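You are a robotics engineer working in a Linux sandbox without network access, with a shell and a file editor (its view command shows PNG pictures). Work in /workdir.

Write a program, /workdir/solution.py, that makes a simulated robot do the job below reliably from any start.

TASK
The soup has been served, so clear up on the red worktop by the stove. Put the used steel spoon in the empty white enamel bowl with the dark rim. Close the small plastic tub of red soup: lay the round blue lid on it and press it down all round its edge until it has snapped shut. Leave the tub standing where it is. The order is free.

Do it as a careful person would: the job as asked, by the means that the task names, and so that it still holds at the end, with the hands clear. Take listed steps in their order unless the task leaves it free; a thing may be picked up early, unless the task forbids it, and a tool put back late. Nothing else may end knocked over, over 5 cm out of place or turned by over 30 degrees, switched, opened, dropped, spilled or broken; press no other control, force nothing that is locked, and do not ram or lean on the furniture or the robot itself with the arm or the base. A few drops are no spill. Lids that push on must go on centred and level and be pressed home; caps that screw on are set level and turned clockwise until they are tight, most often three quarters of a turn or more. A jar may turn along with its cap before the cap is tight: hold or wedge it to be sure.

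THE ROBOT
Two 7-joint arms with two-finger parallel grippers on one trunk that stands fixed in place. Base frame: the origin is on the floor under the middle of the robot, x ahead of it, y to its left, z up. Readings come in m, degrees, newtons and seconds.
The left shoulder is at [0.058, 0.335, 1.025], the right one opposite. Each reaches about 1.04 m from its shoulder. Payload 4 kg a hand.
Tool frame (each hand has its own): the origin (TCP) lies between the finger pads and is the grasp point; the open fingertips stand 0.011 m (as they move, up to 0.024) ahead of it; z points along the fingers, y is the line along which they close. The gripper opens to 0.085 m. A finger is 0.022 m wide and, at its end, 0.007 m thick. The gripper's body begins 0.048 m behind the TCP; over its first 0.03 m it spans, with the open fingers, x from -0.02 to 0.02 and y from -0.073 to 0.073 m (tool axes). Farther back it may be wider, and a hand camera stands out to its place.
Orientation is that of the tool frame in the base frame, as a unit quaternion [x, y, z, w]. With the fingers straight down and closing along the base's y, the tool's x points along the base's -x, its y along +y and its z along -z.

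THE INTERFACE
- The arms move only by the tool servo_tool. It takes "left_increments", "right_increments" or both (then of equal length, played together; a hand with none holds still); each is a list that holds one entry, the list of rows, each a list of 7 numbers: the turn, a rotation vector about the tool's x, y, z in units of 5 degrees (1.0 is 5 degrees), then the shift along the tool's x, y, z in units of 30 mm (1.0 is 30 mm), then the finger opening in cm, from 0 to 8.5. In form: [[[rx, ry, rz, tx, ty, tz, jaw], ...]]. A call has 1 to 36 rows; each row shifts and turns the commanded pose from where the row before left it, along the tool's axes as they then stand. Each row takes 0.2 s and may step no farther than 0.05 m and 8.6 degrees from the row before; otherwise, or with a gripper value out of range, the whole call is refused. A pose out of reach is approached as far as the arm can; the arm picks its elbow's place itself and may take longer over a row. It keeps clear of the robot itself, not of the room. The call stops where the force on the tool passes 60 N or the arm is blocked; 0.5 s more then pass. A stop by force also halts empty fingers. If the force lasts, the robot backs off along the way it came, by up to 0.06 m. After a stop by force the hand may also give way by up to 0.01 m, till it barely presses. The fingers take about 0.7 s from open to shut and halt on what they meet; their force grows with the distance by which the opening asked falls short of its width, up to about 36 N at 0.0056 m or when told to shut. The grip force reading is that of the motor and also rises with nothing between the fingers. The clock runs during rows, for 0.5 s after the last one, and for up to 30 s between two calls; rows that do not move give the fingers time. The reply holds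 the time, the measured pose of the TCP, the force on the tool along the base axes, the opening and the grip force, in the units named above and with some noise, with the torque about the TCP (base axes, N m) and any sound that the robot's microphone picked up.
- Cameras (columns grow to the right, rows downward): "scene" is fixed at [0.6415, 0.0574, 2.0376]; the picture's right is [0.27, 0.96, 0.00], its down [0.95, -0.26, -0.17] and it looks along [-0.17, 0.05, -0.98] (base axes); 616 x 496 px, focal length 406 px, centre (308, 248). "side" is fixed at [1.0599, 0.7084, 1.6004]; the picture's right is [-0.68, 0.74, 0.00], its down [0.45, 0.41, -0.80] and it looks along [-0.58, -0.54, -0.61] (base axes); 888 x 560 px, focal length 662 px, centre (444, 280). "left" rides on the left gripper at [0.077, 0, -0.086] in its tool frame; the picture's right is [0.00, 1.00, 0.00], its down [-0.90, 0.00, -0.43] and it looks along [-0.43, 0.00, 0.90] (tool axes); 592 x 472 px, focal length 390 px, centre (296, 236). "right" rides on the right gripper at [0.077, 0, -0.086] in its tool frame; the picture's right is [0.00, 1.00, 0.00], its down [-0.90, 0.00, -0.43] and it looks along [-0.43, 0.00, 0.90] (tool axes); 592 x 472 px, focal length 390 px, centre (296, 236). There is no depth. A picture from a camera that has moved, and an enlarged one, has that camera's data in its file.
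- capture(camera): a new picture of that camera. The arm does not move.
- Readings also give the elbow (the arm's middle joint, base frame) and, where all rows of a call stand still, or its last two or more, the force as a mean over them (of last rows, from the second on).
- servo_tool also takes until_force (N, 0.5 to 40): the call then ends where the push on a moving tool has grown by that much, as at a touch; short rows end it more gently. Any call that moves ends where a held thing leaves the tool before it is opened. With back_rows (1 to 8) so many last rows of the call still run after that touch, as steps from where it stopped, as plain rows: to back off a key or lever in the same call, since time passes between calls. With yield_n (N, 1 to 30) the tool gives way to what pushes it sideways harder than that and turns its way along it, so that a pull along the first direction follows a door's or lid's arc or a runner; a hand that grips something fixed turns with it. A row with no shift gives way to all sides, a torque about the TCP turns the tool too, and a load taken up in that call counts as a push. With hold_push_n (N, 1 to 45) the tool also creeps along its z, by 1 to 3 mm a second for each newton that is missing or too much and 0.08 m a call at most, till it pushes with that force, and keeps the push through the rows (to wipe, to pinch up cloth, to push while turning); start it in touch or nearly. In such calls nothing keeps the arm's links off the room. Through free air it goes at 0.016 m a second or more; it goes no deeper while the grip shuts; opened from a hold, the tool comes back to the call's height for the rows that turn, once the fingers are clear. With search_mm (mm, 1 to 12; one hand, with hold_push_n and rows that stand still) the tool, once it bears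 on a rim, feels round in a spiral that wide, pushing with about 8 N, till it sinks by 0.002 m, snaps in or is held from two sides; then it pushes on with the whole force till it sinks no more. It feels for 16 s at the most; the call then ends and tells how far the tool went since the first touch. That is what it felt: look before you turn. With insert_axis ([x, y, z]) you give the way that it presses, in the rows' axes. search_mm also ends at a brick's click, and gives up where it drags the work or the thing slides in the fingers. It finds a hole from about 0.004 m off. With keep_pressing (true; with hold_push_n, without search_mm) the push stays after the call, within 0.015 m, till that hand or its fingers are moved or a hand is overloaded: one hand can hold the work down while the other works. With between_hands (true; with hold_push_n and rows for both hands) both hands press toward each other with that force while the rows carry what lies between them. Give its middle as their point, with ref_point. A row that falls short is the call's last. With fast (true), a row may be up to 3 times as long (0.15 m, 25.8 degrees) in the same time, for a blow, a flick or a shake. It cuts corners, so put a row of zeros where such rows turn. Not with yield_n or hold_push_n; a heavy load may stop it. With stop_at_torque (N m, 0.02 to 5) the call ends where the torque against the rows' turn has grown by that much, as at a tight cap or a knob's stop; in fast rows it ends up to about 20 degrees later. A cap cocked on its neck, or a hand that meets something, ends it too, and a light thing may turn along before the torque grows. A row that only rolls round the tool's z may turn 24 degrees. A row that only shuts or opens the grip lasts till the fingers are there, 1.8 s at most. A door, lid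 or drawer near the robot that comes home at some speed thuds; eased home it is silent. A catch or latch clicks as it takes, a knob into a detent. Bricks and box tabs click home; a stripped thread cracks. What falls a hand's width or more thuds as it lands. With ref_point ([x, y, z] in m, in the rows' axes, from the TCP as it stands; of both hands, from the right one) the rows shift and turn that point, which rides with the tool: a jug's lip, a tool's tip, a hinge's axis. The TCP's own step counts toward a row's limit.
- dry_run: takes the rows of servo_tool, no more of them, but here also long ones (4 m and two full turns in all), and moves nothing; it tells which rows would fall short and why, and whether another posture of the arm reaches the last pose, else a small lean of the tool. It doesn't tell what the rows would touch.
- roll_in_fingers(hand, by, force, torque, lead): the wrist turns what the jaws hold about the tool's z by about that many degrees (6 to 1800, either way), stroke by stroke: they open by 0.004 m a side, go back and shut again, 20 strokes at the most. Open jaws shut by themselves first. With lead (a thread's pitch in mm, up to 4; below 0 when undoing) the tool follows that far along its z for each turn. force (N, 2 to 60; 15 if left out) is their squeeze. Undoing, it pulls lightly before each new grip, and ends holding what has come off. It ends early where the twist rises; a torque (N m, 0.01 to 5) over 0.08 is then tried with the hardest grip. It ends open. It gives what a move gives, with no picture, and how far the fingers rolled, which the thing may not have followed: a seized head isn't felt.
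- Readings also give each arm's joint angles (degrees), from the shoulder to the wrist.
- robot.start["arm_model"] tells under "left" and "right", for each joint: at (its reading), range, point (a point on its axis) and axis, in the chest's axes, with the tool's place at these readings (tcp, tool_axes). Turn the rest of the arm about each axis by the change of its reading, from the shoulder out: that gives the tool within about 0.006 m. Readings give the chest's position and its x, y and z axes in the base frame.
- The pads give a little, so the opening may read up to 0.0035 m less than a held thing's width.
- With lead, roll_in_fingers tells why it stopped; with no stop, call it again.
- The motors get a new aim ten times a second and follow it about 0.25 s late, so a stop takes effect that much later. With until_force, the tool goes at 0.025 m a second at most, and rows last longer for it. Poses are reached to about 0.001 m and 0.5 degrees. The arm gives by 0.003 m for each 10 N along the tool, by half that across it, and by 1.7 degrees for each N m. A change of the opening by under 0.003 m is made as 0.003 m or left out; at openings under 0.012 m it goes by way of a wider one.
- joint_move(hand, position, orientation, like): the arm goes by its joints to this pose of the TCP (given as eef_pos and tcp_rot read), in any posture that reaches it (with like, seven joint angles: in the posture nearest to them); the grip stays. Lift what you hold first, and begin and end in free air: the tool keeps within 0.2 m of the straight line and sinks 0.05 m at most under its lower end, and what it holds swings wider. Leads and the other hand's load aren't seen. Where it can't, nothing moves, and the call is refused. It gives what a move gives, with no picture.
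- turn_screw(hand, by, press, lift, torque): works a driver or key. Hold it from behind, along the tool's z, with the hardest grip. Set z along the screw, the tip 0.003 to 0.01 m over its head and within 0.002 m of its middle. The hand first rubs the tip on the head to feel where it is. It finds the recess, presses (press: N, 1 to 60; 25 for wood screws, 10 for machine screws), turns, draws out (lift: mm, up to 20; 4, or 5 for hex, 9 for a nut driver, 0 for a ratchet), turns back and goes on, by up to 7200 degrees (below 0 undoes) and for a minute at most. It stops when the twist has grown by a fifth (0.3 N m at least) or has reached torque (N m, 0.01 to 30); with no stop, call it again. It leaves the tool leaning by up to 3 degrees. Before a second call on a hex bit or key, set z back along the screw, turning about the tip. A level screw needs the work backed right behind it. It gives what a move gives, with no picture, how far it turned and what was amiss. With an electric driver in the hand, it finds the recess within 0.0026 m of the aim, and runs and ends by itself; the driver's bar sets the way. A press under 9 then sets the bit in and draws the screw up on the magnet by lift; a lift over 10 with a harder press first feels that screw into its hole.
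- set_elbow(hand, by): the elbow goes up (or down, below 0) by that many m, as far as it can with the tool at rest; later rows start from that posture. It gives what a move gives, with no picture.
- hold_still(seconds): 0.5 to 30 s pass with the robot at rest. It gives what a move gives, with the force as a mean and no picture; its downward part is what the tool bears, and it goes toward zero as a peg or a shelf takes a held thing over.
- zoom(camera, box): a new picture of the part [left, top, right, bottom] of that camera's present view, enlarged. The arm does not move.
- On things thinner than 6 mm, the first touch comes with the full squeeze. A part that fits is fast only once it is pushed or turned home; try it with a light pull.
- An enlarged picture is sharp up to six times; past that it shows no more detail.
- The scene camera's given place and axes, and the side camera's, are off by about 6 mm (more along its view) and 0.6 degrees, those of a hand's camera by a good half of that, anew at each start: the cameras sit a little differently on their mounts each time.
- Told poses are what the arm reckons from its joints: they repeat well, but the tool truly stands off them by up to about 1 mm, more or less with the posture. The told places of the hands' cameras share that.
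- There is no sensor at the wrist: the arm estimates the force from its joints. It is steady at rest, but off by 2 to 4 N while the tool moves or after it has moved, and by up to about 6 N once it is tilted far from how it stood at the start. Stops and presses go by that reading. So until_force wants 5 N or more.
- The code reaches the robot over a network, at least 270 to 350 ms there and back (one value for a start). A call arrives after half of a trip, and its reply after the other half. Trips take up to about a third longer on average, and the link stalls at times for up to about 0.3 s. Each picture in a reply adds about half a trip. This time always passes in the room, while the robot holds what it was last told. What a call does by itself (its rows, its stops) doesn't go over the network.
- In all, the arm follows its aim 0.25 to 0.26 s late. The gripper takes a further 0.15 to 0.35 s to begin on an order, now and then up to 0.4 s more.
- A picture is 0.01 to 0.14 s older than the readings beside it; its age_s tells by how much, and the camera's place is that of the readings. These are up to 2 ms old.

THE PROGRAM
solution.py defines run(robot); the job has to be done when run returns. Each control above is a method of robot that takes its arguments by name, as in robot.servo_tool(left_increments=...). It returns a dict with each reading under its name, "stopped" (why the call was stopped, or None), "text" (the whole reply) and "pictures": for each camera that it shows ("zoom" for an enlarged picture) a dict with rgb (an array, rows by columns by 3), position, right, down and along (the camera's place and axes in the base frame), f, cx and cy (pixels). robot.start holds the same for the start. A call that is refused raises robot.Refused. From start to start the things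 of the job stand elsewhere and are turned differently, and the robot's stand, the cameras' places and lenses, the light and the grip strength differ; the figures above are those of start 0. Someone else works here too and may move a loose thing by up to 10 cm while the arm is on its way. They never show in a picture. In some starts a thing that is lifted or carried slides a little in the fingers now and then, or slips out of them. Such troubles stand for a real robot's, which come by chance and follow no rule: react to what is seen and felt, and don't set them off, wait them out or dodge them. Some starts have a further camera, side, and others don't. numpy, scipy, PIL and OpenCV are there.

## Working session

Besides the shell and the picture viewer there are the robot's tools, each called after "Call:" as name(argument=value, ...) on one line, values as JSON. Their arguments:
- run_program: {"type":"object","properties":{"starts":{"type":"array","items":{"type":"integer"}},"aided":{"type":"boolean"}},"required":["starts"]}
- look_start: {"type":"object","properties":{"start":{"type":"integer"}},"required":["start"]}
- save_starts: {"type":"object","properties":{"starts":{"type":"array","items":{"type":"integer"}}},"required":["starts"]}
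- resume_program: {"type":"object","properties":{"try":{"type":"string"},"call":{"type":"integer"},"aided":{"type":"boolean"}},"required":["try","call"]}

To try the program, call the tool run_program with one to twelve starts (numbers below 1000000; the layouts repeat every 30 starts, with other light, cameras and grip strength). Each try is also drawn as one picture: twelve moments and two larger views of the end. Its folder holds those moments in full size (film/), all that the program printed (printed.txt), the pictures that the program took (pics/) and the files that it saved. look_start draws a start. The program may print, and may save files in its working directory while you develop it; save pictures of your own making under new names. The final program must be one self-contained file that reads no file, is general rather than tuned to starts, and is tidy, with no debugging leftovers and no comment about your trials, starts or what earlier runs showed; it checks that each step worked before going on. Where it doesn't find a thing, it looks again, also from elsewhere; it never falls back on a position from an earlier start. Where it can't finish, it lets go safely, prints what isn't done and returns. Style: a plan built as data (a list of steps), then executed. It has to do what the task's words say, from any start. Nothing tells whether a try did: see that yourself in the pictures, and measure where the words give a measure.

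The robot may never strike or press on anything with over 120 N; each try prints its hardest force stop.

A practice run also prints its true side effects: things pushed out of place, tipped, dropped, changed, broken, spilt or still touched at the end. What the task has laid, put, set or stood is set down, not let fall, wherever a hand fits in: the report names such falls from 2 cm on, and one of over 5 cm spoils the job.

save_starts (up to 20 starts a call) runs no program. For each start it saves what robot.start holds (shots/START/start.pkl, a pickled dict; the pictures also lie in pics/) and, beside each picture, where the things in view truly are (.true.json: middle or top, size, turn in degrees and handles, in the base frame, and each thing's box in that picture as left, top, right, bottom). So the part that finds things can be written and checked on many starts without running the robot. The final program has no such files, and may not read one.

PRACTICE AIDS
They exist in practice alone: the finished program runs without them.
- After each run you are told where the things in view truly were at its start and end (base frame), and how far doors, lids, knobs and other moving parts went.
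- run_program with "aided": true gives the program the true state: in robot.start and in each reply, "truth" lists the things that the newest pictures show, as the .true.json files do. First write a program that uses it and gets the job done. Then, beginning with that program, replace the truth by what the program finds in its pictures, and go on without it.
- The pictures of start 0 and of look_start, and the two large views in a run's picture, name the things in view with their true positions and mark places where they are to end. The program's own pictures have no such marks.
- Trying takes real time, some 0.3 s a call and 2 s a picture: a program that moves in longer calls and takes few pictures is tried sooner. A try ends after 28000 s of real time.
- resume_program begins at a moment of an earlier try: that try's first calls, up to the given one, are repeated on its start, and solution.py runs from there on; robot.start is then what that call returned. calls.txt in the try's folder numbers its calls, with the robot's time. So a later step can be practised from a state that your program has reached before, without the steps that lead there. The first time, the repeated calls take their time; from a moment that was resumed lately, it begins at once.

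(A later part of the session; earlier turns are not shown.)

Call:
run_program(starts=[1086,1087,1088,1089,1090,1091,1092,1093,1094,1095])

```text
start 1086: the program ran to its end; ended at 288 s after 129 calls; force stops 0; side effects: none; picture: runs/079_start1086/film.png
truly, at the start (base frame, m): spoon middle [0.754, 0.158, 0.914], turned -4.0 degrees; enamel bowl middle [0.915, -0.039, 0.953], turned 42.0 degrees; soup tub middle [0.791, -0.187, 0.945], turned 9.0 degrees; soup tub lid middle [0.662, -0.054, 0.915], turned -135.0 degrees
truly, at the end (base frame, m): spoon middle [0.885, -0.039, 0.966], turned 0.0 degrees; enamel bowl middle [0.915, -0.039, 0.953], turned 42.0 degrees; soup tub middle [0.792, -0.186, 0.945], turned 8.0 degrees
truly, parts that move: front right burner knob turns from 0 (shut) to 170 (open) degrees: 0 at the start, 0 to 0 on the way, 0 at the end; stove-side top drawer slides from 0 (shut) to 410 (open) mm: 0 at the start, 0 to 0 on the way, 0 at the end; back right burner knob turns from 0 (shut) to 170 (open) degrees: 0 at the start, 0 to 0 on the way, 0 at the end; stove-side second drawer slides from 0 (shut) to 410 (open) mm: 0 at the start, 0 to 0 on the way, 0 at the end
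Now: put the spoon in the bowl.
Now: lay the lid on the tub.
Now: press the lid shut all round.
Done: put the spoon in the bowl.
Done: lay the lid on the tub.
Done: centre the lid.
Done: press the lid shut all round.

start 1087: the program ran to its end; ended at 376 s after 158 calls; force stops 0; side effects: none; picture: runs/079_start1087/film.png
truly, at the start (base frame, m): spoon middle [0.685, 0.094, 0.914], turned 57.0 degrees; enamel bowl middle [0.9, -0.06, 0.953], turned 46.0 degrees; soup tub middle [0.745, -0.235, 0.945], turned -77.0 degrees; soup tub lid middle [0.628, -0.09, 0.915], turned -135.0 degrees
truly, at the end (base frame, m): spoon middle [0.87, -0.059, 0.966], turned 0.0 degrees; enamel bowl middle [0.9, -0.06, 0.953], turned 46.0 degrees; soup tub middle [0.75, -0.231, 0.945], turned -76.0 degrees
truly, parts that move: stove-side top drawer slides from 0 (shut) to 410 (open) mm: 0 at the start, 0 to 0 on the way, 0 at the end; front right burner knob turns from 0 (shut) to 170 (open) degrees: 0 at the start, 0 to 0 on the way, 0 at the end; back right burner knob turns from 0 (shut) to 170 (open) degrees: 0 at the start, 0 to 0 on the way, 0 at the end; stove-side second drawer slides from 0 (shut) to 410 (open) mm: 0 at the start, 0 to 0 on the way, 0 at the end
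Now: put the spoon in the bowl.
That did not work: the spoon is no longer where it was.
Now: put the spoon in the bowl.
Now: lay the lid on the tub.
Now: centre the lid.
Now: press the lid shut all round.
Done: put the spoon in the bowl.
Done: lay the lid on the tub.
Done: centre the lid.
Done: press the lid shut all round.

start 1088: the program ran to its end; ended at 357 s after 154 calls; force stops 0; side effects: none; picture: runs/079_start1088/film.png
truly, at the start (base frame, m): spoon middle [0.751, 0.12, 0.914], turned 24.0 degrees; enamel bowl middle [0.878, -0.008, 0.953], turned -135.0 degrees; soup tub middle [0.793, -0.171, 0.945], turned 26.0 degrees; soup tub lid middle [0.605, -0.068, 0.915], turned -135.0 degrees
truly, at the end (base frame, m): spoon middle [0.846, -0.007, 0.966], turned 0.0 degrees; enamel bowl middle [0.878, -0.008, 0.953], turned -135.0 degrees; soup tub middle [0.794, -0.17, 0.945], turned 26.0 degrees
truly, parts that move: front right burner knob turns from 0 (shut) to 170 (open) degrees: 0 at the start, 0 to 0 on the way, 0 at the end; stove-side top drawer slides from 0 (shut) to 410 (open) mm: 0 at the start, 0 to 0 on the way, 0 at the end; back right burner knob turns from 0 (shut) to 170 (open) degrees: 0 at the start, 0 to 0 on the way, 0 at the end; stove-side second drawer slides from 0 (shut) to 410 (open) mm: 0 at the start, 0 to 0 on the way, 0 at the end; hood light switch turns from -12 (shut) to 12 (open) degrees: -12 at the start, -12 to -12 on the way, -12 at the end
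Now: put the spoon in the bowl.
Now: lay the lid on the tub.
That did not work: the lid has slipped in the fingers.
Now: lay the lid on the tub.
Now: press the lid shut all round.
Done: put the spoon in the bowl.
Done: lay the lid on the tub.
Done: centre the lid.
Done: press the lid shut all round.

start 1089: the program ran to its end; ended at 336 s after 144 calls; force stops 0; side effects: none; picture: runs/079_start1089/film.png
truly, at the start (base frame, m): spoon middle [0.687, 0.092, 0.914], turned 20.0 degrees; enamel bowl middle [0.877, -0.052, 0.953], turned 89.0 degrees; soup tub middle [0.731, -0.181, 0.945], turned 39.0 degrees; soup tub lid middle [0.631, -0.094, 0.915], turned -135.0 degrees
truly, at the end (base frame, m): spoon middle [0.844, -0.053, 0.967], turned 0.0 degrees; enamel bowl middle [0.877, -0.052, 0.953], turned 89.0 degrees; soup tub middle [0.735, -0.177, 0.945], turned 39.0 degrees; soup tub lid middle [0.735, -0.177, 0.978], turned -134.0 degrees
truly, parts that move: stove-side top drawer slides from 0 (shut) to 410 (open) mm: 0 at the start, 0 to 0 on the way, 0 at the end; front right burner knob turns from 0 (shut) to 170 (open) degrees: 0 at the start, 0 to 0 on the way, 0 at the end; back right burner knob turns from 0 (shut) to 170 (open) degrees: 0 at the start, 0 to 0 on the way, 0 at the end; stove-side second drawer slides from 0 (shut) to 410 (open) mm: 0 at the start, 0 to 0 on the way, 0 at the end
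Now: put the spoon in the bowl.
Now: lay the lid on the tub.
Now: centre the lid.
Now: press the lid shut all round.
Done: put the spoon in the bowl.
Done: lay the lid on the tub.
Done: centre the lid.
Done: press the lid shut all round.

start 1090: the program ran to its end; ended at 365 s after 157 calls; force stops 0; side effects: none; picture: runs/079_start1090/film.png
truly, at the start (base frame, m): spoon middle [0.767, 0.076, 0.914], turned 22.0 degrees; enamel bowl middle [0.933, -0.037, 0.953], turned -115.0 degrees; soup tub middle [0.811, -0.201, 0.945], turned 16.0 degrees
truly, at the end (base frame, m): spoon middle [0.902, -0.037, 0.966], turned -1.0 degrees; enamel bowl middle [0.933, -0.037, 0.953], turned -115.0 degrees; soup tub middle [0.816, -0.198, 0.945], turned 16.0 degrees
truly, parts that move: stove-side top drawer slides from 0 (shut) to 410 (open) mm: 0 at the start, 0 to 0 on the way, 0 at the end; front right burner knob turns from 0 (shut) to 170 (open) degrees: 0 at the start, 0 to 0 on the way, 0 at the end; stove-side second drawer slides from 0 (shut) to 410 (open) mm: 0 at the start, 0 to 0 on the way, 0 at the end; back right burner knob turns from 0 (shut) to 170 (open) degrees: 0 at the start, 0 to 0 on the way, 0 at the end; end wall cabinet door turns from 0 (shut) to 95 (open) degrees: 0 at the start, 0 to 0 on the way, 0 at the end
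Now: put the spoon in the bowl.
That did not work: the spoon is no longer where it was.
Now: put the spoon in the bowl.
Now: lay the lid on the tub.
Now: centre the lid.
Now: press the lid shut all round.
Done: put the spoon in the bowl.
Done: lay the lid on the tub.
Done: centre the lid.
Done: press the lid shut all round.

start 1091: the program ran to its end; ended at 297 s after 129 calls; force stops 0; side effects: none; picture: runs/079_start1091/film.png
truly, at the start (base frame, m): spoon middle [0.728, 0.135, 0.914], turned -141.0 degrees; enamel bowl middle [0.894, 0.019, 0.953], turned -146.0 degrees; soup tub middle [0.731, -0.157, 0.945], turned 131.0 degrees; soup tub lid middle [0.617, -0.008, 0.915], turned -135.0 degrees
truly, at the end (base frame, m): spoon middle [0.864, 0.019, 0.966], turned 1.0 degrees; enamel bowl middle [0.894, 0.019, 0.953], turned -146.0 degrees; soup tub middle [0.732, -0.156, 0.945], turned 131.0 degrees
truly, parts that move: front right burner knob turns from 0 (shut) to 170 (open) degrees: 0 at the start, 0 to 0 on the way, 0 at the end; stove-side top drawer slides from 0 (shut) to 410 (open) mm: 0 at the start, 0 to 0 on the way, 0 at the end; back right burner knob turns from 0 (shut) to 170 (open) degrees: 0 at the start, 0 to 0 on the way, 0 at the end; stove-side second drawer slides from 0 (shut) to 410 (open) mm: 0 at the start, 0 to 0 on the way, 0 at the end; end wall cabinet door turns from 0 (shut) to 95 (open) degrees: 0 at the start, 0 to 0 on the way, 0 at the end
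Now: put the spoon in the bowl.
Now: lay the lid on the tub.
Now: press the lid shut all round.
Done: put the spoon in the bowl.
Done: lay the lid on the tub.
Done: centre the lid.
Done: press the lid shut all round.

start 1092: the program ran to its end; ended at 363 s after 163 calls; force stops 0; side effects: none; picture: runs/079_start1092/film.png
truly, at the start (base frame, m): spoon middle [0.753, 0.048, 0.914], turned -51.0 degrees; enamel bowl middle [0.925, -0.055, 0.953], turned -135.0 degrees; soup tub middle [0.744, -0.212, 0.945], turned -141.0 degrees; soup tub lid middle [0.653, -0.115, 0.915], turned -135.0 degrees
truly, at the end (base frame, m): spoon middle [0.893, -0.053, 0.966], turned 0.0 degrees; enamel bowl middle [0.925, -0.055, 0.953], turned -135.0 degrees; soup tub middle [0.745, -0.212, 0.945], turned -141.0 degrees
truly, parts that move: front right burner knob turns from 0 (shut) to 170 (open) degrees: 0 at the start, 0 to 0 on the way, 0 at the end; stove-side top drawer slides from 0 (shut) to 410 (open) mm: 0 at the start, 0 to 0 on the way, 0 at the end; back right burner knob turns from 0 (shut) to 170 (open) degrees: 0 at the start, 0 to 0 on the way, 0 at the end; stove-side second drawer slides from 0 (shut) to 410 (open) mm: 0 at the start, 0 to 0 on the way, 0 at the end
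Now: put the spoon in the bowl.
That did not work: the fingers missed the spoon.
Now: put the spoon in the bowl.
Now: lay the lid on the tub.
Now: press the lid shut all round.
Done: put the spoon in the bowl.
Done: lay the lid on the tub.
Done: centre the lid.
Done: press the lid shut all round.

start 1093: the program ran to its end; ended at 284 s after 129 calls; force stops 0; side effects: none; picture: runs/079_start1093/film.png
truly, at the start (base frame, m): spoon middle [0.758, 0.115, 0.914], turned 47.0 degrees; enamel bowl middle [0.878, -0.02, 0.953], turned -34.0 degrees; soup tub middle [0.697, -0.211, 0.945], turned -79.0 degrees; soup tub lid middle [0.56, -0.076, 0.915], turned -135.0 degrees
truly, at the end (base frame, m): spoon middle [0.846, -0.02, 0.966], turned 0.0 degrees; enamel bowl middle [0.878, -0.02, 0.953], turned -34.0 degrees; soup tub middle [0.698, -0.21, 0.945], turned -79.0 degrees
truly, parts that move: front right burner knob turns from 0 (shut) to 170 (open) degrees: 0 at the start, 0 to 0 on the way, 0 at the end; stove-side top drawer slides from 0 (shut) to 410 (open) mm: 0 at the start, 0 to 0 on the way, 0 at the end; back right burner knob turns from 0 (shut) to 170 (open) degrees: 0 at the start, 0 to 0 on the way, 0 at the end; stove-side second drawer slides from 0 (shut) to 410 (open) mm: 0 at the start, 0 to 0 on the way, 0 at the end
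Now: put the spoon in the bowl.
Now: lay the lid on the tub.
Now: press the lid shut all round.
Done: put the spoon in the bowl.
Done: lay the lid on the tub.
Done: centre the lid.
Done: press the lid shut all round.

start 1094: the program ran to its end; ended at 306 s after 130 calls; force stops 0; side effects: none; picture: runs/079_start1094/film.png
truly, at the start (base frame, m): spoon middle [0.74, 0.1, 0.914], turned -121.0 degrees; enamel bowl middle [0.846, -0.051, 0.953], turned 135.0 degrees; soup tub middle [0.685, -0.165, 0.945], turned -15.0 degrees; soup tub lid middle [0.559, -0.078, 0.915], turned -135.0 degrees
truly, at the end (base frame, m): spoon middle [0.814, -0.052, 0.967], turned 1.0 degrees; enamel bowl middle [0.846, -0.051, 0.953], turned 135.0 degrees; soup tub middle [0.686, -0.164, 0.945], turned -15.0 degrees; soup tub lid middle [0.686, -0.164, 0.978], turned -137.0 degrees
truly, parts that move: stove-side top drawer slides from 0 (shut) to 410 (open) mm: 0 at the start, 0 to 0 on the way, 0 at the end; front right burner knob turns from 0 (shut) to 170 (open) degrees: 0 at the start, 0 to 0 on the way, 0 at the end; back right burner knob turns from 0 (shut) to 170 (open) degrees: 0 at the start, 0 to 0 on the way, 0 at the end; stove-side second drawer slides from 0 (shut) to 410 (open) mm: 0 at the start, 0 to 0 on the way, 0 at the end
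Now: put the spoon in the bowl.
Now: lay the lid on the tub.
Now: press the lid shut all round.
Done: put the spoon in the bowl.
Done: lay the lid on the tub.
Done: centre the lid.
Done: press the lid shut all round.

start 1095: the program ran to its end; ended at 609 s after 250 calls; force stops 0; side effects: none; picture: runs/079_start1095/film.png
truly, at the start (base frame, m): spoon middle [0.797, 0.083, 0.914], turned -30.0 degrees; enamel bowl middle [0.943, -0.087, 0.953], turned 59.0 degrees; soup tub middle [0.805, -0.24, 0.945], turned -85.0 degrees; soup tub lid middle [0.66, -0.123, 0.915], turned -135.0 degrees
truly, at the end (base frame, m): spoon middle [0.912, -0.076, 0.967], turned -20.0 degrees; enamel bowl middle [0.943, -0.087, 0.953], turned 59.0 degrees; soup tub middle [0.809, -0.231, 0.945], turned -86.0 degrees
truly, parts that move: front right burner knob turns from 0 (shut) to 170 (open) degrees: 0 at the start, 0 to 0 on the way, 0 at the end; stove-side top drawer slides from 0 (shut) to 410 (open) mm: 0 at the start, 0 to 0 on the way, 0 at the end; back right burner knob turns from 0 (shut) to 170 (open) degrees: 0 at the start, 0 to 0 on the way, 0 at the end; stove-side second drawer slides from 0 (shut) to 410 (open) mm: 0 at the start, 0 to 0 on the way, 0 at the end; end wall cabinet door turns from 0 (shut) to 95 (open) degrees: 0 at the start, 0 to 0 on the way, 0 at the end
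Now: put the spoon in the bowl.
Now: lay the lid on the tub.
That did not work: the lid has slipped in the fingers.
Now: lay the lid on the tub.
That did not work: the lid has slipped in the fingers.
Now: lay the lid on the tub.
That did not work: the lid has slipped in the fingers.
Now: lay the lid on the tub.
That did not work: the lid has slipped in the fingers.
Now: lay the lid on the tub.
Now: centre the lid.
Now: press the lid shut all round.
Done: put the spoon in the bowl.
Done: lay the lid on the tub.
Done: centre the lid.
Done: press the lid shut all round.
```

Call:
run_program(starts=[1096,1097,1098,1099,1100,1101,1102,1103,1104,1105])

```text
start 1096: the program ran to its end; ended at 376 s after 158 calls; force stops 0; side effects: none; picture: runs/080_start1096/film.png
truly, at the start (base frame, m): spoon middle [0.737, 0.086, 0.914], turned 18.0 degrees; enamel bowl middle [0.838, -0.039, 0.953], turned -135.0 degrees; soup tub middle [0.764, -0.18, 0.945], turned -40.0 degrees; soup tub lid middle [0.566, -0.099, 0.915], turned -135.0 degrees
truly, at the end (base frame, m): spoon middle [0.806, -0.041, 0.967], turned -1.0 degrees; enamel bowl middle [0.838, -0.039, 0.953], turned -135.0 degrees; soup tub middle [0.767, -0.175, 0.945], turned -39.0 degrees
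truly, parts that move: front right burner knob turns from 0 (shut) to 170 (open) degrees: 0 at the start, 0 to 0 on the way, 0 at the end; stove-side top drawer slides from 0 (shut) to 410 (open) mm: 0 at the start, 0 to 0 on the way, 0 at the end; back right burner knob turns from 0 (shut) to 170 (open) degrees: 0 at the start, 0 to 0 on the way, 0 at the end; stove-side second drawer slides from 0 (shut) to 410 (open) mm: 0 at the start, 0 to 0 on the way, 0 at the end
Now: put the spoon in the bowl.
That did not work: the spoon is no longer where it was.
Now: put the spoon in the bowl.
Now: lay the lid on the tub.
Now: centre the lid.
Now: press the lid shut all round.
Done: put the spoon in the bowl.
Done: lay the lid on the tub.
Done: centre the lid.
Done: press the lid shut all round.

start 1097: the program ran to its end; ended at 338 s after 148 calls; force stops 0; side effects: none; picture: runs/080_start1097/film.png
truly, at the start (base frame, m): spoon middle [0.603, 0.13, 0.914], turned 169.0 degrees; enamel bowl middle [0.757, -0.028, 0.953], turned -135.0 degrees; soup tub middle [0.601, -0.182, 0.945], turned 162.0 degrees; soup tub lid middle [0.484, -0.088, 0.915], turned -135.0 degrees
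truly, at the end (base frame, m): spoon middle [0.727, -0.017, 0.966], turned -20.0 degrees; enamel bowl middle [0.757, -0.028, 0.953], turned -135.0 degrees; soup tub middle [0.602, -0.181, 0.945], turned 162.0 degrees
truly, parts that move: front right burner knob turns from 0 (shut) to 170 (open) degrees: 0 at the start, 0 to 0 on the way, 0 at the end; back right burner knob turns from 0 (shut) to 170 (open) degrees: 0 at the start, 0 to 0 on the way, 0 at the end; stove-side top drawer slides from 0 (shut) to 410 (open) mm: 0 at the start, 0 to 0 on the way, 0 at the end; stove-side second drawer slides from 0 (shut) to 410 (open) mm: 0 at the start, 0 to 0 on the way, 0 at the end; end wall cabinet door turns from 0 (shut) to 95 (open) degrees: 0 at the start, 0 to 0 on the way, 0 at the end
Now: put the spoon in the bowl.
Now: lay the lid on the tub.
Now: centre the lid.
Now: press the lid shut all round.
Done: put the spoon in the bowl.
Done: lay the lid on the tub.
Done: centre the lid.
Done: press the lid shut all round.

start 1098: the program ran to its end; ended at 346 s after 146 calls; force stops 0; side effects: none; picture: runs/080_start1098/film.png
truly, at the start (base frame, m): spoon middle [0.648, 0.072, 0.914], turned -147.0 degrees; enamel bowl middle [0.799, 0.009, 0.953], turned 26.0 degrees; soup tub middle [0.653, -0.159, 0.945], turned -151.0 degrees; soup tub lid middle [0.524, -0.042, 0.915], turned -135.0 degrees
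truly, at the end (base frame, m): spoon middle [0.769, 0.009, 0.966], turned 0.0 degrees; enamel bowl middle [0.799, 0.009, 0.953], turned 26.0 degrees; soup tub middle [0.654, -0.153, 0.945], turned -151.0 degrees; soup tub lid middle [0.654, -0.153, 0.978], turned -148.0 degrees
truly, parts that move: stove-side top drawer slides from 0 (shut) to 410 (open) mm: 0 at the start, 0 to 0 on the way, 0 at the end; front right burner knob turns from 0 (shut) to 170 (open) degrees: 0 at the start, 0 to 0 on the way, 0 at the end; back right burner knob turns from 0 (shut) to 170 (open) degrees: 0 at the start, 0 to 0 on the way, 0 at the end; stove-side second drawer slides from 0 (shut) to 410 (open) mm: 0 at the start, 0 to 0 on the way, 0 at the end; oven temperature knob turns from 0 (shut) to 260 (open) degrees: 0 at the start, 0 to 0 on the way, 0 at the end
Now: put the spoon in the bowl.
Now: lay the lid on the tub.
Now: centre the lid.
Now: press the lid shut all round.
Done: put the spoon in the bowl.
Done: lay the lid on the tub.
Done: centre the lid.
Done: press the lid shut all round.

start 1099: the program ran to its end; ended at 342 s after 148 calls; force stops 0; side effects: none; picture: runs/080_start1099/film.png
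truly, at the start (base frame, m): spoon middle [0.776, 0.135, 0.914], turned 170.0 degrees; enamel bowl middle [0.95, -0.013, 0.953], turned -41.0 degrees; soup tub middle [0.83, -0.242, 0.945], turned 118.0 degrees
truly, at the end (base frame, m): spoon middle [0.922, -0.012, 0.965], turned 2.0 degrees; enamel bowl middle [0.95, -0.013, 0.953], turned -42.0 degrees; soup tub middle [0.831, -0.241, 0.945], turned 118.0 degrees
truly, parts that move: front right burner knob turns from 0 (shut) to 170 (open) degrees: 0 at the start, 0 to 0 on the way, 0 at the end; stove-side top drawer slides from 0 (shut) to 410 (open) mm: 0 at the start, 0 to 0 on the way, 0 at the end; back right burner knob turns from 0 (shut) to 170 (open) degrees: 0 at the start, 0 to 0 on the way, 0 at the end; stove-side second drawer slides from 0 (shut) to 410 (open) mm: 0 at the start, 0 to 0 on the way, 0 at the end; end wall cabinet door turns from 0 (shut) to 95 (open) degrees: 0 at the start, 0 to 0 on the way, 0 at the end
Now: put the spoon in the bowl.
Now: lay the lid on the tub.
Now: press the lid shut all round.
Done: put the spoon in the bowl.
Done: lay the lid on the tub.
Done: centre the lid.
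Done: press the lid shut all round.

start 1100: the program ran to its end; ended at 307 s after 131 calls; force stops 0; side effects: none; picture: runs/080_start1100/film.png
truly, at the start (base frame, m): spoon middle [0.658, 0.108, 0.914], turned -172.0 degrees; enamel bowl middle [0.846, 0.046, 0.953], turned -134.0 degrees; soup tub middle [0.682, -0.133, 0.945], turned -103.0 degrees; soup tub lid middle [0.527, -0.039, 0.915], turned -135.0 degrees
truly, at the end (base frame, m): spoon middle [0.816, 0.045, 0.966], turned -1.0 degrees; enamel bowl middle [0.846, 0.046, 0.953], turned -134.0 degrees; soup tub middle [0.683, -0.132, 0.945], turned -103.0 degrees; soup tub lid middle [0.683, -0.132, 0.978], turned -143.0 degrees
truly, parts that move: front right burner knob turns from 0 (shut) to 170 (open) degrees: 0 at the start, 0 to 0 on the way, 0 at the end; stove-side top drawer slides from 0 (shut) to 410 (open) mm: 0 at the start, 0 to 0 on the way, 0 at the end; back right burner knob turns from 0 (shut) to 170 (open) degrees: 0 at the start, 0 to 0 on the way, 0 at the end; stove-side second drawer slides from 0 (shut) to 410 (open) mm: 0 at the start, 0 to 0 on the way, 0 at the end; end wall cabinet door turns from 0 (shut) to 95 (open) degrees: 0 at the start, 0 to 0 on the way, 0 at the end
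Now: put the spoon in the bowl.
Now: lay the lid on the tub.
Now: press the lid shut all round.
Done: put the spoon in the bowl.
Done: lay the lid on the tub.
Done: centre the lid.
Done: press the lid shut all round.

start 1101: the program ran to its end; ended at 371 s after 163 calls; force stops 0; side effects: none; picture: runs/080_start1101/film.png
truly, at the start (base frame, m): spoon middle [0.725, 0.058, 0.914], turned 8.0 degrees; enamel bowl middle [0.896, -0.026, 0.953], turned -135.0 degrees; soup tub middle [0.769, -0.141, 0.945], turned -127.0 degrees; soup tub lid middle [0.624, -0.086, 0.915], turned -135.0 degrees
truly, at the end (base frame, m): spoon middle [0.864, -0.024, 0.966], turned 0.0 degrees; enamel bowl middle [0.896, -0.026, 0.953], turned -135.0 degrees; soup tub middle [0.77, -0.141, 0.945], turned -126.0 degrees; soup tub lid middle [0.77, -0.141, 0.978], turned -131.0 degrees
truly, parts that move: stove-side top drawer slides from 0 (shut) to 410 (open) mm: 0 at the start, 0 to 0 on the way, 0 at the end; front right burner knob turns from 0 (shut) to 170 (open) degrees: 0 at the start, 0 to 0 on the way, 0 at the end; back right burner knob turns from 0 (shut) to 170 (open) degrees: 0 at the start, 0 to 0 on the way, 0 at the end; stove-side second drawer slides from 0 (shut) to 410 (open) mm: 0 at the start, 0 to 0 on the way, 0 at the end; hood light switch turns from -12 (shut) to 12 (open) degrees: -12 at the start, -12 to -12 on the way, -12 at the end
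Now: put the spoon in the bowl.
That did not work: the fingers missed the spoon.
Now: put the spoon in the bowl.
Now: lay the lid on the tub.
Now: press the lid shut all round.
Done: put the spoon in the bowl.
Done: lay the lid on the tub.
Done: centre the lid.
Done: press the lid shut all round.

start 1102: the program ran to its end; ended at 351 s after 146 calls; force stops 0; side effects: none; picture: runs/080_start1102/film.png
truly, at the start (base frame, m): spoon middle [0.754, 0.075, 0.914], turned -166.0 degrees; enamel bowl middle [0.923, -0.054, 0.953], turned -135.0 degrees; soup tub middle [0.759, -0.269, 0.945], turned 159.0 degrees; soup tub lid middle [0.651, -0.114, 0.915], turned -135.0 degrees
truly, at the end (base frame, m): spoon middle [0.892, -0.055, 0.966], turned -1.0 degrees; enamel bowl middle [0.923, -0.054, 0.953], turned -135.0 degrees; soup tub middle [0.76, -0.261, 0.945], turned 159.0 degrees; spice jar middle [0.862, -0.186, 1.422], turned -138.0 degrees
truly, parts that move: stove-side top drawer slides from 0 (shut) to 410 (open) mm: 0 at the start, 0 to 0 on the way, 0 at the end; front right burner knob turns from 0 (shut) to 170 (open) degrees: 0 at the start, 0 to 0 on the way, 0 at the end; back right burner knob turns from 0 (shut) to 170 (open) degrees: 0 at the start, 0 to 0 on the way, 0 at the end; stove-side second drawer slides from 0 (shut) to 410 (open) mm: 0 at the start, 0 to 0 on the way, 0 at the end
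Now: put the spoon in the bowl.
Now: lay the lid on the tub.
Now: centre the lid.
Now: press the lid shut all round.
Done: put the spoon in the bowl.
Done: lay the lid on the tub.
Done: centre the lid.
Done: press the lid shut all round.

start 1103: the program ran to its end; ended at 362 s after 150 calls; force stops 0; side effects: none; picture: runs/080_start1103/film.png
truly, at the start (base frame, m): spoon middle [0.759, 0.138, 0.914], turned -95.0 degrees; enamel bowl middle [0.967, -0.07, 0.953], turned 41.0 degrees; soup tub middle [0.779, -0.254, 0.945], turned -66.0 degrees; soup tub lid middle [0.658, -0.121, 0.915], turned -135.0 degrees
truly, at the end (base frame, m): spoon middle [0.938, -0.061, 0.966], turned -21.0 degrees; enamel bowl middle [0.967, -0.07, 0.953], turned 41.0 degrees; soup tub middle [0.78, -0.253, 0.945], turned -66.0 degrees
truly, parts that move: front right burner knob turns from 0 (shut) to 170 (open) degrees: 0 at the start, 0 to 0 on the way, 0 at the end; stove-side top drawer slides from 0 (shut) to 410 (open) mm: 0 at the start, 0 to 0 on the way, 0 at the end; back right burner knob turns from 0 (shut) to 170 (open) degrees: 0 at the start, 0 to 0 on the way, 0 at the end; stove-side second drawer slides from 0 (shut) to 410 (open) mm: 0 at the start, 0 to 0 on the way, 0 at the end; end wall cabinet door turns from 0 (shut) to 95 (open) degrees: 0 at the start, 0 to 0 on the way, 0 at the end
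Now: put the spoon in the bowl.
Now: lay the lid on the tub.
Now: press the lid shut all round.
Done: put the spoon in the bowl.
Done: lay the lid on the tub.
Done: centre the lid.
Done: press the lid shut all round.

start 1104: the program ran to its end; ended at 296 s after 129 calls; force stops 0; side effects: none; picture: runs/080_start1104/film.png
truly, at the start (base frame, m): spoon middle [0.724, 0.129, 0.914], turned 43.0 degrees; enamel bowl middle [0.933, -0.046, 0.953], turned 138.0 degrees; soup tub middle [0.74, -0.228, 0.945], turned -101.0 degrees; soup tub lid middle [0.624, -0.086, 0.915], turned -135.0 degrees
truly, at the end (base frame, m): spoon middle [0.9, -0.046, 0.967], turned 0.0 degrees; enamel bowl middle [0.933, -0.046, 0.953], turned 138.0 degrees; soup tub middle [0.741, -0.227, 0.945], turned -101.0 degrees
truly, parts that move: front right burner knob turns from 0 (shut) to 170 (open) degrees: 0 at the start, 0 to 0 on the way, 0 at the end; stove-side top drawer slides from 0 (shut) to 410 (open) mm: 0 at the start, 0 to 0 on the way, 0 at the end; back right burner knob turns from 0 (shut) to 170 (open) degrees: 0 at the start, 0 to 0 on the way, 0 at the end; stove-side second drawer slides from 0 (shut) to 410 (open) mm: 0 at the start, 0 to 0 on the way, 0 at the end
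Now: put the spoon in the bowl.
Now: lay the lid on the tub.
Now: press the lid shut all round.
Done: put the spoon in the bowl.
Done: lay the lid on the tub.
Done: centre the lid.
Done: press the lid shut all round.

start 1105: the program ran to its end; ended at 338 s after 142 calls; force stops 0; side effects: none; picture: runs/080_start1105/film.png
truly, at the start (base frame, m): spoon middle [0.846, 0.038, 0.914], turned 22.0 degrees; enamel bowl middle [0.942, -0.072, 0.953], turned -135.0 degrees; soup tub middle [0.813, -0.235, 0.945], turned -77.0 degrees; soup tub lid middle [0.67, -0.132, 0.915], turned -135.0 degrees
truly, at the end (base frame, m): spoon middle [0.913, -0.062, 0.966], turned -21.0 degrees; enamel bowl middle [0.942, -0.072, 0.953], turned -135.0 degrees; soup tub middle [0.813, -0.235, 0.945], turned -77.0 degrees
truly, parts that move: stove-side top drawer slides from 0 (shut) to 410 (open) mm: 0 at the start, 0 to 0 on the way, 0 at the end; back right burner knob turns from 0 (shut) to 170 (open) degrees: 0 at the start, 0 to 0 on the way, 0 at the end; stove-side second drawer slides from 0 (shut) to 410 (open) mm: 0 at the start, 0 to 0 on the way, 0 at the end; end wall cabinet door turns from 0 (shut) to 95 (open) degrees: 0 at the start, 0 to 0 on the way, 0 at the end
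Now: put the spoon in the bowl.
That did not work: the spoon is no longer where it was.
Now: put the spoon in the bowl.
Now: lay the lid on the tub.
Now: press the lid shut all round.
Done: put the spoon in the bowl.
Done: lay the lid on the tub.
Done: centre the lid.
Done: press the lid shut all round.
```

Call:
run_program(starts=[1106,1107,1108,1109,1110,1111,1112,1113,1114,1115])

```text
start 1106: the program ran to its end; ended at 331 s after 146 calls; force stops 0; side effects: none; picture: runs/081_start1106/film.png
truly, at the start (base frame, m): spoon middle [0.725, 0.11, 0.914], turned -103.0 degrees; enamel bowl middle [0.882, -0.013, 0.953], turned -135.0 degrees; soup tub middle [0.805, -0.176, 0.945], turned 57.0 degrees; soup tub lid middle [0.61, -0.073, 0.915], turned -135.0 degrees
truly, at the end (base frame, m): spoon middle [0.852, -0.01, 0.966], turned 1.0 degrees; enamel bowl middle [0.882, -0.013, 0.953], turned -135.0 degrees; soup tub middle [0.808, -0.174, 0.945], turned 57.0 degrees
truly, parts that move: front right burner knob turns from 0 (shut) to 170 (open) degrees: 0 at the start, 0 to 0 on the way, 0 at the end; stove-side top drawer slides from 0 (shut) to 410 (open) mm: 0 at the start, 0 to 0 on the way, 0 at the end; back right burner knob turns from 0 (shut) to 170 (open) degrees: 0 at the start, 0 to 0 on the way, 0 at the end; stove-side second drawer slides from 0 (shut) to 410 (open) mm: 0 at the start, 0 to 0 on the way, 0 at the end
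Now: put the spoon in the bowl.
Now: lay the lid on the tub.
Now: centre the lid.
Now: press the lid shut all round.
Done: put the spoon in the bowl.
Done: lay the lid on the tub.
Done: centre the lid.
Done: press the lid shut all round.

start 1107: the program ran to its end; ended at 332 s after 144 calls; force stops 0; side effects: none; picture: runs/081_start1107/film.png
truly, at the start (base frame, m): spoon middle [0.648, 0.076, 0.914], turned 35.0 degrees; enamel bowl middle [0.794, -0.029, 0.953], turned 114.0 degrees; soup tub middle [0.689, -0.255, 0.945], turned -145.0 degrees; soup tub lid middle [0.604, -0.137, 0.915], turned -135.0 degrees
truly, at the end (base frame, m): spoon middle [0.767, -0.018, 0.965], turned -20.0 degrees; enamel bowl middle [0.794, -0.029, 0.953], turned 114.0 degrees; soup tub middle [0.693, -0.252, 0.945], turned -145.0 degrees
truly, parts that move: stove-side top drawer slides from 0 (shut) to 410 (open) mm: 0 at the start, 0 to 0 on the way, 0 at the end; front right burner knob turns from 0 (shut) to 170 (open) degrees: 0 at the start, 0 to 0 on the way, 0 at the end; back right burner knob turns from 0 (shut) to 170 (open) degrees: 0 at the start, 0 to 0 on the way, 0 at the end; stove-side second drawer slides from 0 (shut) to 410 (open) mm: 0 at the start, 0 to 0 on the way, 0 at the end; end wall cabinet door turns from 0 (shut) to 95 (open) degrees: 0 at the start, 0 to 0 on the way, 0 at the end
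Now: put the spoon in the bowl.
Now: lay the lid on the tub.
Now: centre the lid.
Now: press the lid shut all round.
Done: put the spoon in the bowl.
Done: lay the lid on the tub.
Done: centre the lid.
Done: press the lid shut all round.

start 1108: the program ran to its end; ended at 305 s after 129 calls; force stops 0; side effects: none; picture: runs/081_start1108/film.png
truly, at the start (base frame, m): spoon middle [0.677, 0.12, 0.914], turned -138.0 degrees; enamel bowl middle [0.837, -0.012, 0.953], turned -135.0 degrees; soup tub middle [0.685, -0.175, 0.945], turned -44.0 degrees; soup tub lid middle [0.564, -0.072, 0.915], turned -135.0 degrees
truly, at the end (base frame, m): spoon middle [0.806, -0.013, 0.966], turned -1.0 degrees; enamel bowl middle [0.837, -0.012, 0.953], turned -135.0 degrees; soup tub middle [0.685, -0.175, 0.945], turned -44.0 degrees; soup tub lid middle [0.685, -0.175, 0.978], turned -131.0 degrees
truly, parts that move: front right burner knob turns from 0 (shut) to 170 (open) degrees: 0 at the start, 0 to 0 on the way, 0 at the end; stove-side top drawer slides from 0 (shut) to 410 (open) mm: 0 at the start, 0 to 0 on the way, 0 at the end; back right burner knob turns from 0 (shut) to 170 (open) degrees: 0 at the start, 0 to 0 on the way, 0 at the end; stove-side second drawer slides from 0 (shut) to 410 (open) mm: 0 at the start, 0 to 0 on the way, 0 at the end
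Now: put the spoon in the bowl.
Now: lay the lid on the tub.
Now: press the lid shut all round.
Done: put the spoon in the bowl.
Done: lay the lid on the tub.
Done: centre the lid.
Done: press the lid shut all round.

start 1109: the program ran to its end; ended at 476 s after 204 calls; force stops 0; side effects: none; picture: runs/081_start1109/film.png
truly, at the start (base frame, m): spoon middle [0.792, 0.054, 0.914], turned -137.0 degrees; enamel bowl middle [0.972, -0.031, 0.953], turned -135.0 degrees; soup tub middle [0.844, -0.129, 0.945], turned -45.0 degrees
truly, at the end (base frame, m): spoon middle [0.946, -0.023, 0.965], turned -21.0 degrees; enamel bowl middle [0.973, -0.032, 0.953], turned -135.0 degrees; soup tub middle [0.847, -0.128, 0.945], turned -45.0 degrees
truly, parts that move: stove-side top drawer slides from 0 (shut) to 410 (open) mm: 0 at the start, 0 to 0 on the way, 0 at the end; front right burner knob turns from 0 (shut) to 170 (open) degrees: 0 at the start, 0 to 0 on the way, 0 at the end; back right burner knob turns from 0 (shut) to 170 (open) degrees: 0 at the start, 0 to 0 on the way, 0 at the end; stove-side second drawer slides from 0 (shut) to 410 (open) mm: 0 at the start, 0 to 0 on the way, 0 at the end
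Now: put the spoon in the bowl.
That did not work: the spoon is no longer where it was.
Now: put the spoon in the bowl.
Now: lay the lid on the tub.
That did not work: the lid has slipped in the fingers.
Now: lay the lid on the tub.
That did not work: the lid has slipped in the fingers.
Now: lay the lid on the tub.
Now: press the lid shut all round.
Done: put the spoon in the bowl.
Done: lay the lid on the tub.
Done: centre the lid.
Done: press the lid shut all round.

start 1110: the program ran to its end; ended at 360 s after 163 calls; force stops 0; side effects: none; picture: runs/081_start1110/film.png
truly, at the start (base frame, m): spoon middle [0.765, 0.171, 0.914], turned 73.0 degrees; enamel bowl middle [0.849, 0.031, 0.953], turned -49.0 degrees; soup tub middle [0.765, -0.14, 0.945], turned -85.0 degrees; soup tub lid middle [0.597, -0.039, 0.915], turned -135.0 degrees
truly, at the end (base frame, m): spoon middle [0.818, 0.029, 0.966], turned -1.0 degrees; enamel bowl middle [0.849, 0.031, 0.953], turned -49.0 degrees; soup tub middle [0.766, -0.14, 0.945], turned -85.0 degrees; soup tub lid middle [0.766, -0.14, 0.978], turned -140.0 degrees
truly, parts that move: front right burner knob turns from 0 (shut) to 170 (open) degrees: 0 at the start, 0 to 0 on the way, 0 at the end; stove-side top drawer slides from 0 (shut) to 410 (open) mm: 0 at the start, 0 to 0 on the way, 0 at the end; back right burner knob turns from 0 (shut) to 170 (open) degrees: 0 at the start, 0 to 0 on the way, 0 at the end; stove-side second drawer slides from 0 (shut) to 410 (open) mm: 0 at the start, 0 to 0 on the way, 0 at the end; end wall cabinet door turns from 0 (shut) to 95 (open) degrees: 0 at the start, 0 to 0 on the way, 0 at the end
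Now: put the spoon in the bowl.
That did not work: the spoon is no longer where it was.
Now: put the spoon in the bowl.
Now: lay the lid on the tub.
Now: press the lid shut all round.
Done: put the spoon in the bowl.
Done: lay the lid on the tub.
Done: centre the lid.
Done: press the lid shut all round.

start 1111: the program ran to its end; ended at 303 s after 133 calls; force stops 0; side effects: none; picture: runs/081_start1111/film.png
truly, at the start (base frame, m): spoon middle [0.65, 0.147, 0.914], turned -128.0 degrees; enamel bowl middle [0.91, -0.04, 0.953], turned -46.0 degrees; soup tub middle [0.771, -0.2, 0.945], turned 133.0 degrees; soup tub lid middle [0.609, -0.071, 0.915], turned -135.0 degrees
truly, at the end (base frame, m): spoon middle [0.879, -0.041, 0.966], turned 0.0 degrees; enamel bowl middle [0.91, -0.04, 0.953], turned -46.0 degrees; soup tub middle [0.772, -0.2, 0.945], turned 134.0 degrees; soup tub lid middle [0.772, -0.2, 0.978], turned -138.0 degrees; stove-side top drawer middle [0.725, -0.014, 0.768], slid to 0.0 (shut 0.0, open 0.41)
truly, parts that move: front right burner knob turns from 0 (shut) to 170 (open) degrees: 0 at the start, 0 to 0 on the way, 0 at the end; stove-side top drawer slides from 0 (shut) to 410 (open) mm: 0 at the start, 0 to 0 on the way, 0 at the end; back right burner knob turns from 0 (shut) to 170 (open) degrees: 0 at the start, 0 to 0 on the way, 0 at the end; stove-side second drawer slides from 0 (shut) to 410 (open) mm: 0 at the start, 0 to 0 on the way, 0 at the end; hood light switch turns from -12 (shut) to 12 (open) degrees: -12 at the start, -12 to -12 on the way, -12 at the end
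Now: put the spoon in the bowl.
Now: lay the lid on the tub.
Now: press the lid shut all round.
Done: put the spoon in the bowl.
Done: lay the lid on the tub.
Done: centre the lid.
Done: press the lid shut all round.

start 1112: the program ran to its end; ended at 386 s after 159 calls; force stops 0; side effects: none; picture: runs/081_start1112/film.png
truly, at the start (base frame, m): spoon middle [0.712, 0.077, 0.914], turned -105.0 degrees; enamel bowl middle [0.837, -0.116, 0.953], turned -14.0 degrees; soup tub middle [0.743, -0.327, 0.945], turned -113.0 degrees; soup tub lid middle [0.604, -0.137, 0.915], turned -135.0 degrees
truly, at the end (base frame, m): spoon middle [0.805, -0.115, 0.967], turned 0.0 degrees; enamel bowl middle [0.837, -0.116, 0.953], turned -14.0 degrees; soup tub middle [0.744, -0.319, 0.945], turned -113.0 degrees
truly, parts that move: stove-side top drawer slides from 0 (shut) to 410 (open) mm: 0 at the start, 0 to 0 on the way, 0 at the end; front right burner knob turns from 0 (shut) to 170 (open) degrees: 0 at the start, 0 to 0 on the way, 0 at the end; back right burner knob turns from 0 (shut) to 170 (open) degrees: 0 at the start, 0 to 0 on the way, 0 at the end; stove-side second drawer slides from 0 (shut) to 410 (open) mm: 0 at the start, 0 to 0 on the way, 0 at the end
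Now: put the spoon in the bowl.
That did not work: the spoon is no longer where it was.
Now: put the spoon in the bowl.
Now: lay the lid on the tub.
Now: centre the lid.
Now: press the lid shut all round.
Done: put the spoon in the bowl.
Done: lay the lid on the tub.
Done: centre the lid.
Done: press the lid shut all round.

start 1113: the program ran to its end; ended at 300 s after 129 calls; force stops 0; side effects: none; picture: runs/081_start1113/film.png
truly, at the start (base frame, m): spoon middle [0.603, 0.026, 0.914], turned 38.0 degrees; enamel bowl middle [0.841, -0.03, 0.953], turned 46.0 degrees; soup tub middle [0.757, -0.193, 0.945], turned 17.0 degrees; soup tub lid middle [0.636, -0.099, 0.915], turned -135.0 degrees
truly, at the end (base frame, m): spoon middle [0.815, -0.021, 0.965], turned -20.0 degrees; enamel bowl middle [0.841, -0.03, 0.953], turned 46.0 degrees; soup tub middle [0.758, -0.193, 0.945], turned 17.0 degrees
truly, parts that move: stove-side top drawer slides from 0 (shut) to 410 (open) mm: 0 at the start, 0 to 0 on the way, 0 at the end; front right burner knob turns from 0 (shut) to 170 (open) degrees: 0 at the start, 0 to 0 on the way, 0 at the end; stove-side second drawer slides from 0 (shut) to 410 (open) mm: 0 at the start, 0 to 0 on the way, 0 at the end; back right burner knob turns from 0 (shut) to 170 (open) degrees: 0 at the start, 0 to 0 on the way, 0 at the end; end wall cabinet door turns from 0 (shut) to 95 (open) degrees: 0 at the start, 0 to 0 on the way, 0 at the end
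Now: put the spoon in the bowl.
Now: lay the lid on the tub.
Now: press the lid shut all round.
Done: put the spoon in the bowl.
Done: lay the lid on the tub.
Done: centre the lid.
Done: press the lid shut all round.

start 1114: the program ran to its end; ended at 504 s after 217 calls; force stops 0; side effects: none; picture: runs/081_start1114/film.png
truly, at the start (base frame, m): spoon middle [0.667, 0.145, 0.914], turned -80.0 degrees; enamel bowl middle [0.809, 0.016, 0.953], turned -45.0 degrees; soup tub middle [0.638, -0.147, 0.945], turned 50.0 degrees; soup tub lid middle [0.549, -0.011, 0.915], turned -135.0 degrees
truly, at the end (base frame, m): spoon middle [0.778, 0.016, 0.966], turned 1.0 degrees; enamel bowl middle [0.809, 0.016, 0.953], turned -45.0 degrees; soup tub middle [0.641, -0.146, 0.945], turned 50.0 degrees
truly, parts that move: front right burner knob turns from 0 (shut) to 170 (open) degrees: 0 at the start, 0 to 0 on the way, 0 at the end; stove-side top drawer slides from 0 (shut) to 410 (open) mm: 0 at the start, 0 to 0 on the way, 0 at the end; back right burner knob turns from 0 (shut) to 170 (open) degrees: 0 at the start, 0 to 0 on the way, 0 at the end; stove-side second drawer slides from 0 (shut) to 410 (open) mm: 0 at the start, 0 to 0 on the way, 0 at the end; end wall cabinet door turns from 0 (shut) to 95 (open) degrees: 0 at the start, 0 to 0 on the way, 0 at the end
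Now: put the spoon in the bowl.
Now: lay the lid on the tub.
That did not work: the lid has slipped in the fingers.
Now: lay the lid on the tub.
That did not work: the lid has slipped in the fingers.
Now: lay the lid on the tub.
That did not work: the lid has slipped in the fingers.
Now: lay the lid on the tub.
Now: press the lid shut all round.
Done: put the spoon in the bowl.
Done: lay the lid on the tub.
Done: centre the lid.
Done: press the lid shut all round.

start 1115: the program ran to its end; ended at 369 s after 163 calls; force stops 0; side effects: none; picture: runs/081_start1115/film.png
truly, at the start (base frame, m): spoon middle [0.8, 0.146, 0.914], turned 150.0 degrees; enamel bowl middle [0.975, -0.034, 0.953], turned -135.0 degrees; soup tub middle [0.8, -0.243, 0.945], turned 25.0 degrees
truly, at the end (base frame, m): spoon middle [0.946, -0.023, 0.966], turned -20.0 degrees; enamel bowl middle [0.975, -0.034, 0.953], turned -135.0 degrees; soup tub middle [0.803, -0.242, 0.945], turned 25.0 degrees
truly, parts that move: front right burner knob turns from 0 (shut) to 170 (open) degrees: 0 at the start, 0 to 0 on the way, 0 at the end; stove-side top drawer slides from 0 (shut) to 410 (open) mm: 0 at the start, 0 to 0 on the way, 0 at the end; back right burner knob turns from 0 (shut) to 170 (open) degrees: 0 at the start, 0 to 0 on the way, 0 at the end; stove-side second drawer slides from 0 (shut) to 410 (open) mm: 0 at the start, 0 to 0 on the way, 0 at the end; end wall cabinet door turns from 0 (shut) to 95 (open) degrees: 0 at the start, 0 to 0 on the way, 0 at the end
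Now: put the spoon in the bowl.
Now: lay the lid on the tub.
Now: centre the lid.
Now: press the lid shut all round.
Done: put the spoon in the bowl.
Done: lay the lid on the tub.
Done: centre the lid.
Done: press the lid shut all round.
```

```bash
cd /workdir && python3 - <<'E'
import cv2, glob, numpy as np, os
ims=[]
for d in sorted(glob.glob('runs/079_start*')+glob.glob('runs/08[01]_start*')):
    f=sorted(glob.glob(d+'/pics/*_left.png'))[-1]
    im=cv2.imread(f)[10:230,130:480]; im=cv2.resize(im,(300,188),interpolation=cv2.INTER_AREA)
    cv2.putText(im,d.split('start')[1],(5,182),0,0.6,(0,255,255),2); ims.append(im)
while len(ims)%5: ims.append(0*ims[0])
cv2.imwrite('tmp/last.png',np.vstack([np.hstack(ims[i:i+5]) for i in range(0,len(ims),5)]))
E
grep -H "did not work\|NOT DONE" runs/079_start*/printed.txt runs/08[01]_start*/printed.txt | sed 's/.*start//; s/.printed.txt:/ /' | sort | uniq -c; python3 inhand.py 079 | grep "1095\|1088"; md5sum solution.py runs/081_start1115/solution.py
```

```text
      1 1087 That did not work: the spoon is no longer where it was.
      1 1088 That did not work: the lid has slipped in the fingers.
      1 1090 That did not work: the spoon is no longer where it was.
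      1 1092 That did not work: the fingers missed the spoon.
      4 1095 That did not work: the lid has slipped in the fingers.
      1 1096 That did not work: the spoon is no longer where it was.
      1 1101 That did not work: the fingers missed the spoon.
      1 1105 That did not work: the spoon is no longer where it was.
      2 1109 That did not work: the lid has slipped in the fingers.
      1 1109 That did not work: the spoon is no longer where it was.
      1 1110 That did not work: the spoon is no longer where it was.
      1 1112 That did not work: the spoon is no longer where it was.
      3 1114 That did not work: the lid has slipped in the fingers.
079_start1088 [097 d14.3 x-0.2 t24 s0.94] [125 d17.1 x-0.8 t2 s0.8] [127 d17.5 x-0.6 t1 s0.89] [130 d17.3 x-0.6 t1 s0.86]
079_start1095 [095 d11.5 x0.4 t28 s0.93] [122 d13.8 x0.1 t22 s0.91] [149 d16.7 x1.7 t20 s0.91] [190 d21.0 x0.6 t16 s0.83] [216 d23.4 x1.0 t4 s0.84] [218 d23.4 x1.0 t2 s0.84] [220 d23.4 x1.0 t2 s0.84]
1aa0473ba0d9f1e3cb1316d19b39a66b  solution.py
1aa0473ba0d9f1e3cb1316d19b39a66b  runs/081_start1115/solution.py
```

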